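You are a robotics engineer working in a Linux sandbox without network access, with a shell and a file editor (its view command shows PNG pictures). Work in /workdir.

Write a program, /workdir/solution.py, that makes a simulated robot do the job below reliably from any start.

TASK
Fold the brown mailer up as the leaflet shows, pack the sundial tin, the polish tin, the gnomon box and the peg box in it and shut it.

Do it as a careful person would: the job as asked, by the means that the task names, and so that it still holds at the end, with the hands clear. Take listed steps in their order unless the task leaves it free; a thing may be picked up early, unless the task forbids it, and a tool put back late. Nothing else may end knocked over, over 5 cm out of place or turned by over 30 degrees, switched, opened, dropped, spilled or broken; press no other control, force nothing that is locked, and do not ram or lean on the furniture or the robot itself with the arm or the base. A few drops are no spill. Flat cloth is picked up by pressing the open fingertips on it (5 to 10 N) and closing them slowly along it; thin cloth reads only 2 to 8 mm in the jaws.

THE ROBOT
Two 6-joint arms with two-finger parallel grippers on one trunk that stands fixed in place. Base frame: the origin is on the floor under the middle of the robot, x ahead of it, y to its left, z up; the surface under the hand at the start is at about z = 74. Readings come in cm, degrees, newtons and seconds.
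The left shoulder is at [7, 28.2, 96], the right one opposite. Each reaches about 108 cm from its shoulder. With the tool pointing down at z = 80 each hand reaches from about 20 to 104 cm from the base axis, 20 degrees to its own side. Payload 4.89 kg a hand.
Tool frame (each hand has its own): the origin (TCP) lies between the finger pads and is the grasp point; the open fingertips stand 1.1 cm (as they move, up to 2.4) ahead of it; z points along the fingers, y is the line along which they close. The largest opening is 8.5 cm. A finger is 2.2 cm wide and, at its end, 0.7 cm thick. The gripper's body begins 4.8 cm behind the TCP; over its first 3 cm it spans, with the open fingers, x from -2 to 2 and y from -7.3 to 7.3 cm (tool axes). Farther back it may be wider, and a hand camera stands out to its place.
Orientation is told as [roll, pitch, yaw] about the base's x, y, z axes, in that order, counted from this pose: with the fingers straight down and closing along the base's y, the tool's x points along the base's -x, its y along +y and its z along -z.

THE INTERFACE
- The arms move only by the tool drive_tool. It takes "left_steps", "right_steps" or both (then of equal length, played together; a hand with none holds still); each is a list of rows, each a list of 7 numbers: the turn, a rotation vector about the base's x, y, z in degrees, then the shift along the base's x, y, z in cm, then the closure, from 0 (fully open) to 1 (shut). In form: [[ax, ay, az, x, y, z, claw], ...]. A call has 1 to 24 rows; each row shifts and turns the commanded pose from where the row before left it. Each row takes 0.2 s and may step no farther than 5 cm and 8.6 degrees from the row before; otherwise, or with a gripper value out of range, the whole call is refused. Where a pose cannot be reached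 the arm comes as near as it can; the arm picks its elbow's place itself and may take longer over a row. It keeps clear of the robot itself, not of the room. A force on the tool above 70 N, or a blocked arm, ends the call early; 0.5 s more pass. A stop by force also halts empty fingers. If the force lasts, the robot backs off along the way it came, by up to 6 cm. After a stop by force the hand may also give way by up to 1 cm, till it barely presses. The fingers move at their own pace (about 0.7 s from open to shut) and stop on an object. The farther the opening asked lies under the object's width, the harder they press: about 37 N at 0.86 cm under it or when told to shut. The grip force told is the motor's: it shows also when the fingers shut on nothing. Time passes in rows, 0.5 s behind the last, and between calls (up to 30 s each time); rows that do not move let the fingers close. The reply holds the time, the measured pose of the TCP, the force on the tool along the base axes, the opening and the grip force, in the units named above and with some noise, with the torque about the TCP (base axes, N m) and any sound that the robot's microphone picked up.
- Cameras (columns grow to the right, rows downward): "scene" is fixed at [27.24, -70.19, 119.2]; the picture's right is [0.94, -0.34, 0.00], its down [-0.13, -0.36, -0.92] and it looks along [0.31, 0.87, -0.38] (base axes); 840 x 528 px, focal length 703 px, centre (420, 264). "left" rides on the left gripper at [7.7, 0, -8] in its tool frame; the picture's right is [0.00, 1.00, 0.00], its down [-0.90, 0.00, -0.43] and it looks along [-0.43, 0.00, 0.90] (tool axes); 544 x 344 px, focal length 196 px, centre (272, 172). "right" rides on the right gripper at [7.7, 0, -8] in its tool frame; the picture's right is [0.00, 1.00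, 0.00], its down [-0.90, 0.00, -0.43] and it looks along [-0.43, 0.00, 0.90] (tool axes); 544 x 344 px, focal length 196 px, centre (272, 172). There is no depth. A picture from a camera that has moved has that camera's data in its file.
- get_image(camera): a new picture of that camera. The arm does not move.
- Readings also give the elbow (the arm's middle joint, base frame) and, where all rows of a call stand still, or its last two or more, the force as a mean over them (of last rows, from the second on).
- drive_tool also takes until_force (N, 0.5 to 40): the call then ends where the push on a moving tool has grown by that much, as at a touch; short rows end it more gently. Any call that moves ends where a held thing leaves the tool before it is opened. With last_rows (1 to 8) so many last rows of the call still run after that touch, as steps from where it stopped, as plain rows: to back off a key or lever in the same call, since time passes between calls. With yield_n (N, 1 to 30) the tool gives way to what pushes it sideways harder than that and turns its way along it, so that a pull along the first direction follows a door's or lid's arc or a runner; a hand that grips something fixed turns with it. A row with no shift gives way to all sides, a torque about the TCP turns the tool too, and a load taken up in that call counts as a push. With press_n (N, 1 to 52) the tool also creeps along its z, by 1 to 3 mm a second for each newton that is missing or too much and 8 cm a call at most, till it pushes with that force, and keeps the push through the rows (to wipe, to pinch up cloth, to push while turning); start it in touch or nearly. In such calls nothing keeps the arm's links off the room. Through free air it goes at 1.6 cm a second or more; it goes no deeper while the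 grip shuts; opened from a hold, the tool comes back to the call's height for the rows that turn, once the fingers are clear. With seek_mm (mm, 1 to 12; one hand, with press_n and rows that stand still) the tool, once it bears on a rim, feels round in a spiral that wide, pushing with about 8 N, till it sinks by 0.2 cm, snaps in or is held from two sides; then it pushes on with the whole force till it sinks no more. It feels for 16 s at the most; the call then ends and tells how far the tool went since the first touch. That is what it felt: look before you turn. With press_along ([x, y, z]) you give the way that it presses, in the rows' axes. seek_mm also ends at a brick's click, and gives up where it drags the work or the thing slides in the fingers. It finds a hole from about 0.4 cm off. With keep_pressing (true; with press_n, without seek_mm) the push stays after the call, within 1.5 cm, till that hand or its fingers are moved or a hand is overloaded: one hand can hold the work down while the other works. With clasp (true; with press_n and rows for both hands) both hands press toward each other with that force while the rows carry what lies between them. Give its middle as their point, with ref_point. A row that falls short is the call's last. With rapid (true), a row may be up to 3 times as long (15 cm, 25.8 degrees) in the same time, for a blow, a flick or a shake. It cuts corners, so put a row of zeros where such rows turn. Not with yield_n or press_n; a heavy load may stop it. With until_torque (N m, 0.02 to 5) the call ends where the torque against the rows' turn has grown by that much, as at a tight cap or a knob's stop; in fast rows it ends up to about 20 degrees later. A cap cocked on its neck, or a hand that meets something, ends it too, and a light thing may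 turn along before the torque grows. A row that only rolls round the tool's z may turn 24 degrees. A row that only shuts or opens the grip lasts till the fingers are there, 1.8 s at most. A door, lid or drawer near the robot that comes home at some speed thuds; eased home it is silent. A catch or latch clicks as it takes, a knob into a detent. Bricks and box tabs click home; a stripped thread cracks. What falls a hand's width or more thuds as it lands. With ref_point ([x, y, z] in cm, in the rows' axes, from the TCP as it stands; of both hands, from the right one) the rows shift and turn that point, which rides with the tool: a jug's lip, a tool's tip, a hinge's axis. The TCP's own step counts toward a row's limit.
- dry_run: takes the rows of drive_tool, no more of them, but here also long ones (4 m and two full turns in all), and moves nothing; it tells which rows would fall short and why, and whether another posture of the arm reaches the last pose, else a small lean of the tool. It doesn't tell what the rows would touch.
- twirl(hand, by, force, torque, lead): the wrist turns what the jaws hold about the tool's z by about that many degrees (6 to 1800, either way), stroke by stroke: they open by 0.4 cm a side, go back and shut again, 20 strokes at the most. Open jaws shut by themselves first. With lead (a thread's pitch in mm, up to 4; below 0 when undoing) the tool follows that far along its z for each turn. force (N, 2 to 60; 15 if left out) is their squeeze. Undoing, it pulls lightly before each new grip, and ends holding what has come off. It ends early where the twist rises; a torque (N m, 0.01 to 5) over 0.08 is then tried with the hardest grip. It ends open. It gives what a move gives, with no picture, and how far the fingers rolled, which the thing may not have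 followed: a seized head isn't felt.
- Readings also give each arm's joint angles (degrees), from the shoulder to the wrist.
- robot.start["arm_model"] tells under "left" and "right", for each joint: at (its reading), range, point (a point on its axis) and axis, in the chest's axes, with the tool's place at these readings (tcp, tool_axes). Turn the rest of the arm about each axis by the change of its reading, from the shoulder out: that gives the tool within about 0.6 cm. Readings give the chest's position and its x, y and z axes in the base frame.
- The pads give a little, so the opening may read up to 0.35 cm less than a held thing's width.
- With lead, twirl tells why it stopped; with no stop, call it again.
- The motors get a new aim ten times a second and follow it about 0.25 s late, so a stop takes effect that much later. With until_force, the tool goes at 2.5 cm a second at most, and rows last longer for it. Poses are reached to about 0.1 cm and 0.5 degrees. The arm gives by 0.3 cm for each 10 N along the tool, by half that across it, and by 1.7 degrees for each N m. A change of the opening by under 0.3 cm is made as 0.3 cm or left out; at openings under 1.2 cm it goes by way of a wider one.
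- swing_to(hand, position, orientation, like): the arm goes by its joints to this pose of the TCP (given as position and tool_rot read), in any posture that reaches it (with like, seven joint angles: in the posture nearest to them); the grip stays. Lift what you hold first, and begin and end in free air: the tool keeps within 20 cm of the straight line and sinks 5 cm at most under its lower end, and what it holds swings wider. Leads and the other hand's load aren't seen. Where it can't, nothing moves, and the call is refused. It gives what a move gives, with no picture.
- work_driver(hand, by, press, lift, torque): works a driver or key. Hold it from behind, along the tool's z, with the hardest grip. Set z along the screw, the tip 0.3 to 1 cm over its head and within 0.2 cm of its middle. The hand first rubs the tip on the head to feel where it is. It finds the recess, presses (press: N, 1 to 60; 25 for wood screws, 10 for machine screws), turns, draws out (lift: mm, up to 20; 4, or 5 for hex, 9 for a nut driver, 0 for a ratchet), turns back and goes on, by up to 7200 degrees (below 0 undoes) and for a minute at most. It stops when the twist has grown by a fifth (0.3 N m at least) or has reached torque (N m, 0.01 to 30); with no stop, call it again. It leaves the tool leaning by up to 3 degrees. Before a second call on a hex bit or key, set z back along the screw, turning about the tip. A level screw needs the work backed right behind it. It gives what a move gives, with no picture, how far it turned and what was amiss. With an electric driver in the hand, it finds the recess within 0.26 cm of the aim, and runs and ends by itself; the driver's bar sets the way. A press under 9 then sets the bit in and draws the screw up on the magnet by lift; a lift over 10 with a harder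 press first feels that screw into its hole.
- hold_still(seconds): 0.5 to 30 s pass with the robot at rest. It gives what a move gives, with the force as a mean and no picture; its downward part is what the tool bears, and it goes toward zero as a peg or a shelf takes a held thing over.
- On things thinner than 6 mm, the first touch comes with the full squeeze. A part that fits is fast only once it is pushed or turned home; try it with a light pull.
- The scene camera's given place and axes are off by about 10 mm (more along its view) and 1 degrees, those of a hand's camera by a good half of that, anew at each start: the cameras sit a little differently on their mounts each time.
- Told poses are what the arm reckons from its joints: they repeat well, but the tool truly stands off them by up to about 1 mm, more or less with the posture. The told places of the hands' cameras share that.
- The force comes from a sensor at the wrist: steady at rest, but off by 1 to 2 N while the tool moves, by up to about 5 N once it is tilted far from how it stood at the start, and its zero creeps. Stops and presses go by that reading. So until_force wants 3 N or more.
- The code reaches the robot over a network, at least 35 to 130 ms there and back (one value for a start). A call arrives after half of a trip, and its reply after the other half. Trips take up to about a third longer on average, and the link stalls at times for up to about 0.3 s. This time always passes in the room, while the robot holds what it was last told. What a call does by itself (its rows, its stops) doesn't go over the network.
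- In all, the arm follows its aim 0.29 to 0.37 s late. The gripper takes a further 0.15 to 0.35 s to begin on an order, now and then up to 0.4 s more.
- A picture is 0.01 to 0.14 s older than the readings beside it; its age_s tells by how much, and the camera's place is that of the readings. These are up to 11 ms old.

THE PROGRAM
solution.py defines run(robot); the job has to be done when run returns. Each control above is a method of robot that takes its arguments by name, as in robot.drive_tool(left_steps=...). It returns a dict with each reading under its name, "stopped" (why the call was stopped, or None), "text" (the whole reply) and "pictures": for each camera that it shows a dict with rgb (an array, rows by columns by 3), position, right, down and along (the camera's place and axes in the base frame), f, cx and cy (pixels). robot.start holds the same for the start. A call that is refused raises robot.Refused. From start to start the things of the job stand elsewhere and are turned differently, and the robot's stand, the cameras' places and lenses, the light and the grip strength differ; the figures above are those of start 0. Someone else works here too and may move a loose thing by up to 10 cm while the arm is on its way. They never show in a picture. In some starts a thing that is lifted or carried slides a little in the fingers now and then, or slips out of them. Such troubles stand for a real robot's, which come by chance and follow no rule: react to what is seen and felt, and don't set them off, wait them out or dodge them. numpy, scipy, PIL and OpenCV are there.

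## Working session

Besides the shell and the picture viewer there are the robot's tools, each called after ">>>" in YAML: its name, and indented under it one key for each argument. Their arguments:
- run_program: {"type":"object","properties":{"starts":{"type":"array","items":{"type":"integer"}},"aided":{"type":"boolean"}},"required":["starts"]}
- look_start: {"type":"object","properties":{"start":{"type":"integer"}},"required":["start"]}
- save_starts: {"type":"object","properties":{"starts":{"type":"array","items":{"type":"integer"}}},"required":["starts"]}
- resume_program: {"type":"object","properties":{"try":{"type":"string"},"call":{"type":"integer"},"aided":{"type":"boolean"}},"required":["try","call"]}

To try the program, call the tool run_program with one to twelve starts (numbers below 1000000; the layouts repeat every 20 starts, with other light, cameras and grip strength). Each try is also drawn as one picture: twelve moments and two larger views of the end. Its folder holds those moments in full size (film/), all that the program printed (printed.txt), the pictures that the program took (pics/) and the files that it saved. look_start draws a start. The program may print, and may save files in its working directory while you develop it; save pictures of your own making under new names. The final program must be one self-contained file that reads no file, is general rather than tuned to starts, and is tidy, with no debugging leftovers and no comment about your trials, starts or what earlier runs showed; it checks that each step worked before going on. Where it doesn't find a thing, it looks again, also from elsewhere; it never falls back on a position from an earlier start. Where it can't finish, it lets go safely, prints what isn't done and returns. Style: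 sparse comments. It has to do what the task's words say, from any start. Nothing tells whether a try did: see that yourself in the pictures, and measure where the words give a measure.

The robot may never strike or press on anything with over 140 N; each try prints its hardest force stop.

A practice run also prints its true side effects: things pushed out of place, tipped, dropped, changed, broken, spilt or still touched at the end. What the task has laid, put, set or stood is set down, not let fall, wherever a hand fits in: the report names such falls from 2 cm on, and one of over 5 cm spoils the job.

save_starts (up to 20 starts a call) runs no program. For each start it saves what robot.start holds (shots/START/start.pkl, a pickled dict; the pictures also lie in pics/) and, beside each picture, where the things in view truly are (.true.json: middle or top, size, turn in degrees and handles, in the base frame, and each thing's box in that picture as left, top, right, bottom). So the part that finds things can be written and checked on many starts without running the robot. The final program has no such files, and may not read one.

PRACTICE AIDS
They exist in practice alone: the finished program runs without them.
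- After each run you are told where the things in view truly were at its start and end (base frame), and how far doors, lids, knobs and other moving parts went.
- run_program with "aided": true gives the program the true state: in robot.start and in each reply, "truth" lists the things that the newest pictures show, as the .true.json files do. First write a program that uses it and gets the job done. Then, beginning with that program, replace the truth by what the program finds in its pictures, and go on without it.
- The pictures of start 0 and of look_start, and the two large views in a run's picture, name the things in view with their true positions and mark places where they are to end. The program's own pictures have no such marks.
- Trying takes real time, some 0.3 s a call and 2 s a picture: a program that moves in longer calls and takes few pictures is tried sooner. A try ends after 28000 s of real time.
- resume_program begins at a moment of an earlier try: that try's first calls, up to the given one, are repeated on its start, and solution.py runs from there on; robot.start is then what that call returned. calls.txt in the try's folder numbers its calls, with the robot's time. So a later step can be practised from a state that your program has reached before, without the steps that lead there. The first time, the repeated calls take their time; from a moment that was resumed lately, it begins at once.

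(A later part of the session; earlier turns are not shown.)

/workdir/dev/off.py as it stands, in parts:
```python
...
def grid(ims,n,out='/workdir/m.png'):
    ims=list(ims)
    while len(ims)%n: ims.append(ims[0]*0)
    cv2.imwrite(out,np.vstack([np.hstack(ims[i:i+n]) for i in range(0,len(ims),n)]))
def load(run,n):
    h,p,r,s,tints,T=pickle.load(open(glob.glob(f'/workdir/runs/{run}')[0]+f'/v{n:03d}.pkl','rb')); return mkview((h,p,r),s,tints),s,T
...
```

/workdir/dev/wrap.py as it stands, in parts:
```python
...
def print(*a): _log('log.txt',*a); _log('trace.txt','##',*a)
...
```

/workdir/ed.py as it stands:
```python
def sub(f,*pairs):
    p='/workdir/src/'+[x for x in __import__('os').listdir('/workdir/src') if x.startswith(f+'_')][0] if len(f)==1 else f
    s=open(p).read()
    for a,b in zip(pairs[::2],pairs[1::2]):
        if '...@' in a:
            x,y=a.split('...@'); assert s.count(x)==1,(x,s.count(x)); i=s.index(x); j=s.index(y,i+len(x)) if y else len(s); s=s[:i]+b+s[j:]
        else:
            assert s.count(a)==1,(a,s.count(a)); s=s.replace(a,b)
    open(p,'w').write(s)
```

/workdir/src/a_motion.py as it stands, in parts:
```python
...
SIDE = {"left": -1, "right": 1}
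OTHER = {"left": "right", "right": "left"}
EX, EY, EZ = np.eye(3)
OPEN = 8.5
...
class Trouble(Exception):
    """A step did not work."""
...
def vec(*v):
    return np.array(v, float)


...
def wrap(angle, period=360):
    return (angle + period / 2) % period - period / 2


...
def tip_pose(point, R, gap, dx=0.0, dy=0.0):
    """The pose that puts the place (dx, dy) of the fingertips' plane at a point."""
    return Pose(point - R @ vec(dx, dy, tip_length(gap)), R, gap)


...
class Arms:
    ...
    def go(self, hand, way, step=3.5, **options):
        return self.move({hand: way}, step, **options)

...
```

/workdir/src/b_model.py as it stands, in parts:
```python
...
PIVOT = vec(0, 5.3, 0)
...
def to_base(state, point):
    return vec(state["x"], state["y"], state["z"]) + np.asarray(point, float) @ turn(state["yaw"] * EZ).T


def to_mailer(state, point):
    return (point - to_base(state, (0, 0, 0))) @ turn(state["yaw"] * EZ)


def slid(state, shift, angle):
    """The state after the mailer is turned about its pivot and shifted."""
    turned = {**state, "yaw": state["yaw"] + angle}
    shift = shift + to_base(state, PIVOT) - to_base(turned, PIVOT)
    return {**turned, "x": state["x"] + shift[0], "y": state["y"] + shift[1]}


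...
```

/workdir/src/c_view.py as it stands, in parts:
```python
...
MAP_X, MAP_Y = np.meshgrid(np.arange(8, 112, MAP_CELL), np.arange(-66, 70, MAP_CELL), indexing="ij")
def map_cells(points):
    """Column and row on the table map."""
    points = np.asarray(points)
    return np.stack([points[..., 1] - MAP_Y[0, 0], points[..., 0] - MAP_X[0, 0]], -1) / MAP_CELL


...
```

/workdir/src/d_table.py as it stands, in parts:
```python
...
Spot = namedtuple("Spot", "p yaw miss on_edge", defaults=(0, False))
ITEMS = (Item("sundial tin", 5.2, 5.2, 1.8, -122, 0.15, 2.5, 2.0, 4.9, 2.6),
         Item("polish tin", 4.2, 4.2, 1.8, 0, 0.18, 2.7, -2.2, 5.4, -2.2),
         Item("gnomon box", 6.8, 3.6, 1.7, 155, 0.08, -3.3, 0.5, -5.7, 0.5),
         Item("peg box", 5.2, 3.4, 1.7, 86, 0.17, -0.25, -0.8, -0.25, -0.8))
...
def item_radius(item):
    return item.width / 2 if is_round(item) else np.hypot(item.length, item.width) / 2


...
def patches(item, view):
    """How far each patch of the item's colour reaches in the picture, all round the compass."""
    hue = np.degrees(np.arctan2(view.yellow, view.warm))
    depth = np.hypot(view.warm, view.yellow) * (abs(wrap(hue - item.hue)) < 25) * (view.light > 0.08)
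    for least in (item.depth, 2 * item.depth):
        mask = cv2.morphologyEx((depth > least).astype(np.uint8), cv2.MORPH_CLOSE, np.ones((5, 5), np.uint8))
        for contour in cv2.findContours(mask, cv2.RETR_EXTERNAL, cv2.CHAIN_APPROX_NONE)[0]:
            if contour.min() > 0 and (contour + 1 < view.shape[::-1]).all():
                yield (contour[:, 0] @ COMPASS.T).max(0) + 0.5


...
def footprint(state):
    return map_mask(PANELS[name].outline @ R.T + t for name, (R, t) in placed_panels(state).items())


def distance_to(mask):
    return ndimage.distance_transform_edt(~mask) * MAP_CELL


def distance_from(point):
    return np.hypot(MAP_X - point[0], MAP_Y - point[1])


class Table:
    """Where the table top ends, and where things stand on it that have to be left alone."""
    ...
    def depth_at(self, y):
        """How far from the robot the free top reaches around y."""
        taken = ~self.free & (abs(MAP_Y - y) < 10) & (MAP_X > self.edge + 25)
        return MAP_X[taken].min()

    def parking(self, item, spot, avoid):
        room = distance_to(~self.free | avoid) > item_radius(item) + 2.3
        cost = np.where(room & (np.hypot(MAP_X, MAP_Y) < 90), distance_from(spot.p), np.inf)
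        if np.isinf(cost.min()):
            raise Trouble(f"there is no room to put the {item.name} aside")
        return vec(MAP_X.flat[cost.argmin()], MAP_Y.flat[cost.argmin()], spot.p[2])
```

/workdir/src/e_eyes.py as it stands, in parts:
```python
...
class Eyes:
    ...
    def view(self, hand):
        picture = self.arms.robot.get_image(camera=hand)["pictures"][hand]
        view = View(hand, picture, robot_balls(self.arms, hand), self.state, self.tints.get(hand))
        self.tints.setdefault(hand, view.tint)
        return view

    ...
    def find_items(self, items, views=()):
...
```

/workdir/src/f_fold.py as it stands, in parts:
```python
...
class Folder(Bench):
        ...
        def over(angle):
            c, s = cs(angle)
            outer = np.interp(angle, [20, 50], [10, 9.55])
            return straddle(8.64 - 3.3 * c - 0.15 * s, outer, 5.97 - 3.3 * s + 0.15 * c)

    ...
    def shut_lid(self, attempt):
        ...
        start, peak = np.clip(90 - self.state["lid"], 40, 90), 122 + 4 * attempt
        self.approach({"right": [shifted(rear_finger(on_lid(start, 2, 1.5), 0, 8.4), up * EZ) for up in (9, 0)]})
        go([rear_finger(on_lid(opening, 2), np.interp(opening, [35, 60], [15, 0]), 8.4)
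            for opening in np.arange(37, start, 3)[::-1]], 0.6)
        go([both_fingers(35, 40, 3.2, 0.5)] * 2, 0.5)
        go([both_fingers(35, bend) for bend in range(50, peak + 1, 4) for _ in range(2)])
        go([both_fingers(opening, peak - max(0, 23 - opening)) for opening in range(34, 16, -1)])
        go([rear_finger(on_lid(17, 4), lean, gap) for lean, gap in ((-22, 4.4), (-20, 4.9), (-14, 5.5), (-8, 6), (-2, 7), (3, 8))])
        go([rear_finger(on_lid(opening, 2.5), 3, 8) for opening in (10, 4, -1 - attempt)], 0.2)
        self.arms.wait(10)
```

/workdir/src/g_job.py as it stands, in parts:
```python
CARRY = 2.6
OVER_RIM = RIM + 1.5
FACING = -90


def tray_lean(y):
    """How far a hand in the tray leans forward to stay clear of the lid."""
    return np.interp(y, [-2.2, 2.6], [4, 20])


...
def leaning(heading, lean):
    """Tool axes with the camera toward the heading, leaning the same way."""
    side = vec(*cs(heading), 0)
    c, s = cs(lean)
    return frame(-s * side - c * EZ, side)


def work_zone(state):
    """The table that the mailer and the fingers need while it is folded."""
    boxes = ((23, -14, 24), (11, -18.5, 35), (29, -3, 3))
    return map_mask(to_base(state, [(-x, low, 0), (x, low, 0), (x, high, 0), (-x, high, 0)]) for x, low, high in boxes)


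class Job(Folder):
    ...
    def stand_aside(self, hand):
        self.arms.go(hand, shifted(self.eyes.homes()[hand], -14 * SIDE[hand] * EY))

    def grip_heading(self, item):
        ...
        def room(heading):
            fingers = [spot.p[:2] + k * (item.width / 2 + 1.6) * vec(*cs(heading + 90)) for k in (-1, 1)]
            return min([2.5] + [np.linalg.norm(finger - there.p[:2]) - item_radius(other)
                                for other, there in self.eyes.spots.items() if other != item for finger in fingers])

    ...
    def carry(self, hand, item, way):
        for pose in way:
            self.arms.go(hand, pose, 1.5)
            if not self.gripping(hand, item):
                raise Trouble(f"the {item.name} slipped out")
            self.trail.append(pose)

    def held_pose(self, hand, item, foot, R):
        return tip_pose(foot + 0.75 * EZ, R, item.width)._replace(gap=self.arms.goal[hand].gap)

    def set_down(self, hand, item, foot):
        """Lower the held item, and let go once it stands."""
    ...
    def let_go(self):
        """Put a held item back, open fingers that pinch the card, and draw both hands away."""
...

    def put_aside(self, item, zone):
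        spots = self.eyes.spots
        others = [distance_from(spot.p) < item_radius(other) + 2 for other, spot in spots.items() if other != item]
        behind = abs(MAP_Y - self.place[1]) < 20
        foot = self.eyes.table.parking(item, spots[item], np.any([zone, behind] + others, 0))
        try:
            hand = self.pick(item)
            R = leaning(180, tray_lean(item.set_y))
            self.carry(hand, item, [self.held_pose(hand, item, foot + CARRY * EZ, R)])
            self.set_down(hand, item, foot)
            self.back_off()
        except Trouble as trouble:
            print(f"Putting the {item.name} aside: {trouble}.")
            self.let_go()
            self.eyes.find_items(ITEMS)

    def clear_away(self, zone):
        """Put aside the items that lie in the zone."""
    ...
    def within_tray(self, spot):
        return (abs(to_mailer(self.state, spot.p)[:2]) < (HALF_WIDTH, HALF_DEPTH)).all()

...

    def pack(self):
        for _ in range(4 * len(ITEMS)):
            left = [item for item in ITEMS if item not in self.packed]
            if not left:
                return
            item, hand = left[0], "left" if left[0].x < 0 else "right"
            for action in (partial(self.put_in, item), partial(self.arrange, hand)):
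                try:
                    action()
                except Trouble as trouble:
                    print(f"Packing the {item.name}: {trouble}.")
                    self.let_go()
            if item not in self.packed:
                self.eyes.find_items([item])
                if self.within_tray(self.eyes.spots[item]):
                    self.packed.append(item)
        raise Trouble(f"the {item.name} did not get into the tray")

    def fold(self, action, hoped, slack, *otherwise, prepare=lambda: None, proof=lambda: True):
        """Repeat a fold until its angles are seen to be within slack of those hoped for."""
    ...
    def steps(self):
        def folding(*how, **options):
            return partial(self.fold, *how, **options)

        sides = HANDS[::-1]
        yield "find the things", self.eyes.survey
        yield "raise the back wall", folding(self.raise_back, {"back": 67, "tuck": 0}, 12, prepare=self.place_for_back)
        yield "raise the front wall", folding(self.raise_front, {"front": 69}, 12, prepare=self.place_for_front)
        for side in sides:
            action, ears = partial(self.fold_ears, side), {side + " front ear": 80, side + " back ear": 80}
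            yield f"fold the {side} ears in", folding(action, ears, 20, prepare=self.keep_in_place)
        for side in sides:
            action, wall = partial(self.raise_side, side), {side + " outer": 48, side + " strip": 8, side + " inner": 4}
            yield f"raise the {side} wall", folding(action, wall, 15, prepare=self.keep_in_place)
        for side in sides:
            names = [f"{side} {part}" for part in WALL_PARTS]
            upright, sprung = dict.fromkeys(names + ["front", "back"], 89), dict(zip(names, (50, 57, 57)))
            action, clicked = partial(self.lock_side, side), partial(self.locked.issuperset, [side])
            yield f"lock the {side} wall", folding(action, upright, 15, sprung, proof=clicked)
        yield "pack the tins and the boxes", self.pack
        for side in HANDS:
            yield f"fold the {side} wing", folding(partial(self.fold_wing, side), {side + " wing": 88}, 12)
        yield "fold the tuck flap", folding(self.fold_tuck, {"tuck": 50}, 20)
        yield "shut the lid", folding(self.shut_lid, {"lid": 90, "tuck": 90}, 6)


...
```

View /workdir/m.png

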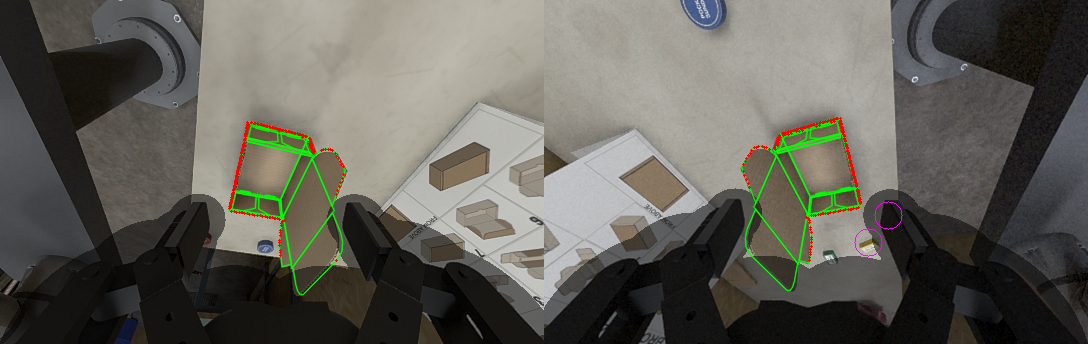

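```bash
cd /workdir && cat > dev/q.py <<'E'
import sys; sys.path.insert(0,'/workdir')
from ed import sub
sub('d',
'''            if contour.min() > 0 and (contour + 1 < view.shape[::-1]).all():
''','''            column, row = contour[:, 0].mean(0).astype(int)
            if view.clear[row, column] and contour.min() > 0 and (contour + 1 < view.shape[::-1]).all():
''',
'''        cost = np.where(room & (np.hypot(MAP_X, MAP_Y) < 90), distance_from(spot.p), np.inf)
''','''        cost = np.where(room, distance_from(spot.p), np.inf)
''')
sub('g',
'''FACING = -90
''','''FACING = -90
ARM_BASE = {"left": vec(6, 42), "right": vec(6, -42)}
ARM_REACH = 91
# Here a hand that leans toward the robot would meet its own arm.
CRAMPED = np.any([distance_from(base + (9.5, 0)) < 27 for base in ARM_BASE.values()], 0)
''',
'''    def pick(self, item):...@        self.arms.go(hand, pose(24, OPEN))''',
'''    def nearer_hand(self, item):
        return "left" if self.eyes.spots[item].p[1] > self.place[1] else "right"

    def pick(self, hand, item, lean):
        def pose(height, gap):
            R = leaning(self.grip_heading(item), lean)
            return tip_pose(self.eyes.spots[item].p + height * EZ, R, item.width)._replace(gap=min(gap, OPEN))

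        self.stand_aside(OTHER[hand])
''',
'''    def put_aside(self, item, zone):...@            self.set_down(hand, item, foot)''',
'''    def put_aside(self, item, zone):
        hand, spots = self.nearer_hand(item), self.eyes.spots
        avoid = [zone, CRAMPED, abs(MAP_Y - self.place[1]) < 20, distance_from(ARM_BASE[hand]) > ARM_REACH]
        avoid += [distance_from(spot.p) < item_radius(other) + 2 for other, spot in spots.items() if other != item]
        foot = self.eyes.table.parking(item, spots[item], np.any(avoid, 0))
        lean = np.interp(spots[item].p[0], [30, 42], [-12, 0])
        try:
            self.pick(hand, item, lean)
            self.carry(hand, item, [self.held_pose(hand, item, foot + CARRY * EZ, leaning(180, lean))])
''',
'''        hand = self.pick(item)
        k, (x, y, _) = SIDE[hand], to_mailer(self.state, self.eyes.spots[item].p)
        self.carry(hand, item, [over(k * max(24, k * x), y, CARRY), over(24 * k, min(y, -2), CARRY)])
''','''        self.clear_away(CRAMPED)
        hand = self.nearer_hand(item)
        self.pick(hand, item, tray_lean(item.set_y))
        k, (x, y, _) = SIDE[hand], to_mailer(self.state, self.eyes.spots[item].p)
        out = max(k * x, np.interp(y, [-12, -2], [16, 24]))
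        self.carry(hand, item, [over(out * k, y, CARRY), over(24 * k, -2, CARRY)])
''',
'''    def pack(self):...@    def fold(self''','''    def pack(self):
        for _ in range(4 * len(ITEMS)):
            item = next(item for item in ITEMS if item not in self.packed)
            expected = self.packed + [item]
            for action in (partial(self.put_in, item), partial(self.arrange, "left" if item.x < 0 else "right")):
                try:
                    action()
                except Trouble as trouble:
                    print(f"Packing the {item.name}: {trouble}.")
                    self.let_go()
            unseen = [one for one in expected if one not in self.packed]
            self.eyes.find_items(unseen)
            self.packed += [one for one in unseen if self.within_tray(self.eyes.spots[one])]
            if len(self.packed) == len(ITEMS):
                return
        raise Trouble(f"the {item.name} did not get into the tray")

''',
'''{"lid": 90, "tuck": 90}, 6)''','''{"lid": 90, "tuck": 90}, 10)''')
sub('f','(10, 4, -1 - attempt)','(10, 4, -3.5)')
E
python3 dev/q.py && ./B && cat > dev/q.py <<'E'
exec(open('/workdir/dev/off.py').read())
ims=[]
for n in range(20):
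    f=sorted(glob.glob(f'/workdir/runs/*_start{n}/step1.pkl'))
    if not f: print('none',n); continue
    _,_,d=pickle.load(open(f[-1],'rb')); t=Table.__new__(Table); t.__dict__.update(d['table']); s=d['state']
    y=np.clip(t.right_end+38,0 if t.edge<45 else -4,5); x=max(38.5,t.edge+7,min(52.5,t.depth_at(y)-35.5)); then=max(x,t.edge+15)
    goal={**s,'x':x,'y':y,'yaw':-90}; shift,angle=to_base(goal,PIVOT)-to_base(s,PIVOT),wrap(-90-s['yaw'])
    way=[slid(s,p*shift,0) for p in np.linspace(0,1,6)]+[slid(s,shift,p*angle) for p in np.linspace(0,1,19)]
    zone=(distance_to(np.any([footprint(q) for q in way],0))<1.5)|work_zone(goal)|work_zone({**goal,'x':then})
    im=np.zeros(MAP_X.shape+(3,),'uint8'); im[t.top]=80; im[t.free]=230; im[zone]=im[zone]*(.6,.6,1); im[CRAMPED]=im[CRAMPED]*(1,.6,.6); im[footprint(s)]=im[footprint(s)]*.7
    spots={i:Spot(*d['spots'][i.name]) for i in ITEMS}; room=distance_to(zone|CRAMPED)
    for i in ITEMS:
        a=spots[i].p; c=lambda p:tuple(map_cells(p).astype(int).tolist()); cv2.circle(im,c(a),int(item_radius(i)/.4),(0,0,0),1)
        if room.flat[distance_from(a).argmin()]<item_radius(i)+.5:
            hand='left' if a[1]>y else 'right'
            avoid=[zone,CRAMPED,abs(MAP_Y-y)<20,distance_from(ARM_BASE[hand])>ARM_REACH]+[distance_from(q.p)<item_radius(o)+2 for o,q in spots.items() if o!=i]
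            try: b=t.parking(i,spots[i],np.any(avoid,0))
            except Trouble as e: print(n,e); continue
            spots[i]=Spot(b,0); cv2.line(im,c(a),c(b),(0,130,0),1); cv2.circle(im,c(b),int(item_radius(i)/.4),(0,130,0),-1)
    im=im[::-1,::-1][20:225].copy(); cv2.putText(im,str(n),(5,20),0,.7,(0,255,255),2); ims.append(im)
grid(ims,4)
E
python3 dev/q.py
```

```text
none 16
none 19
```

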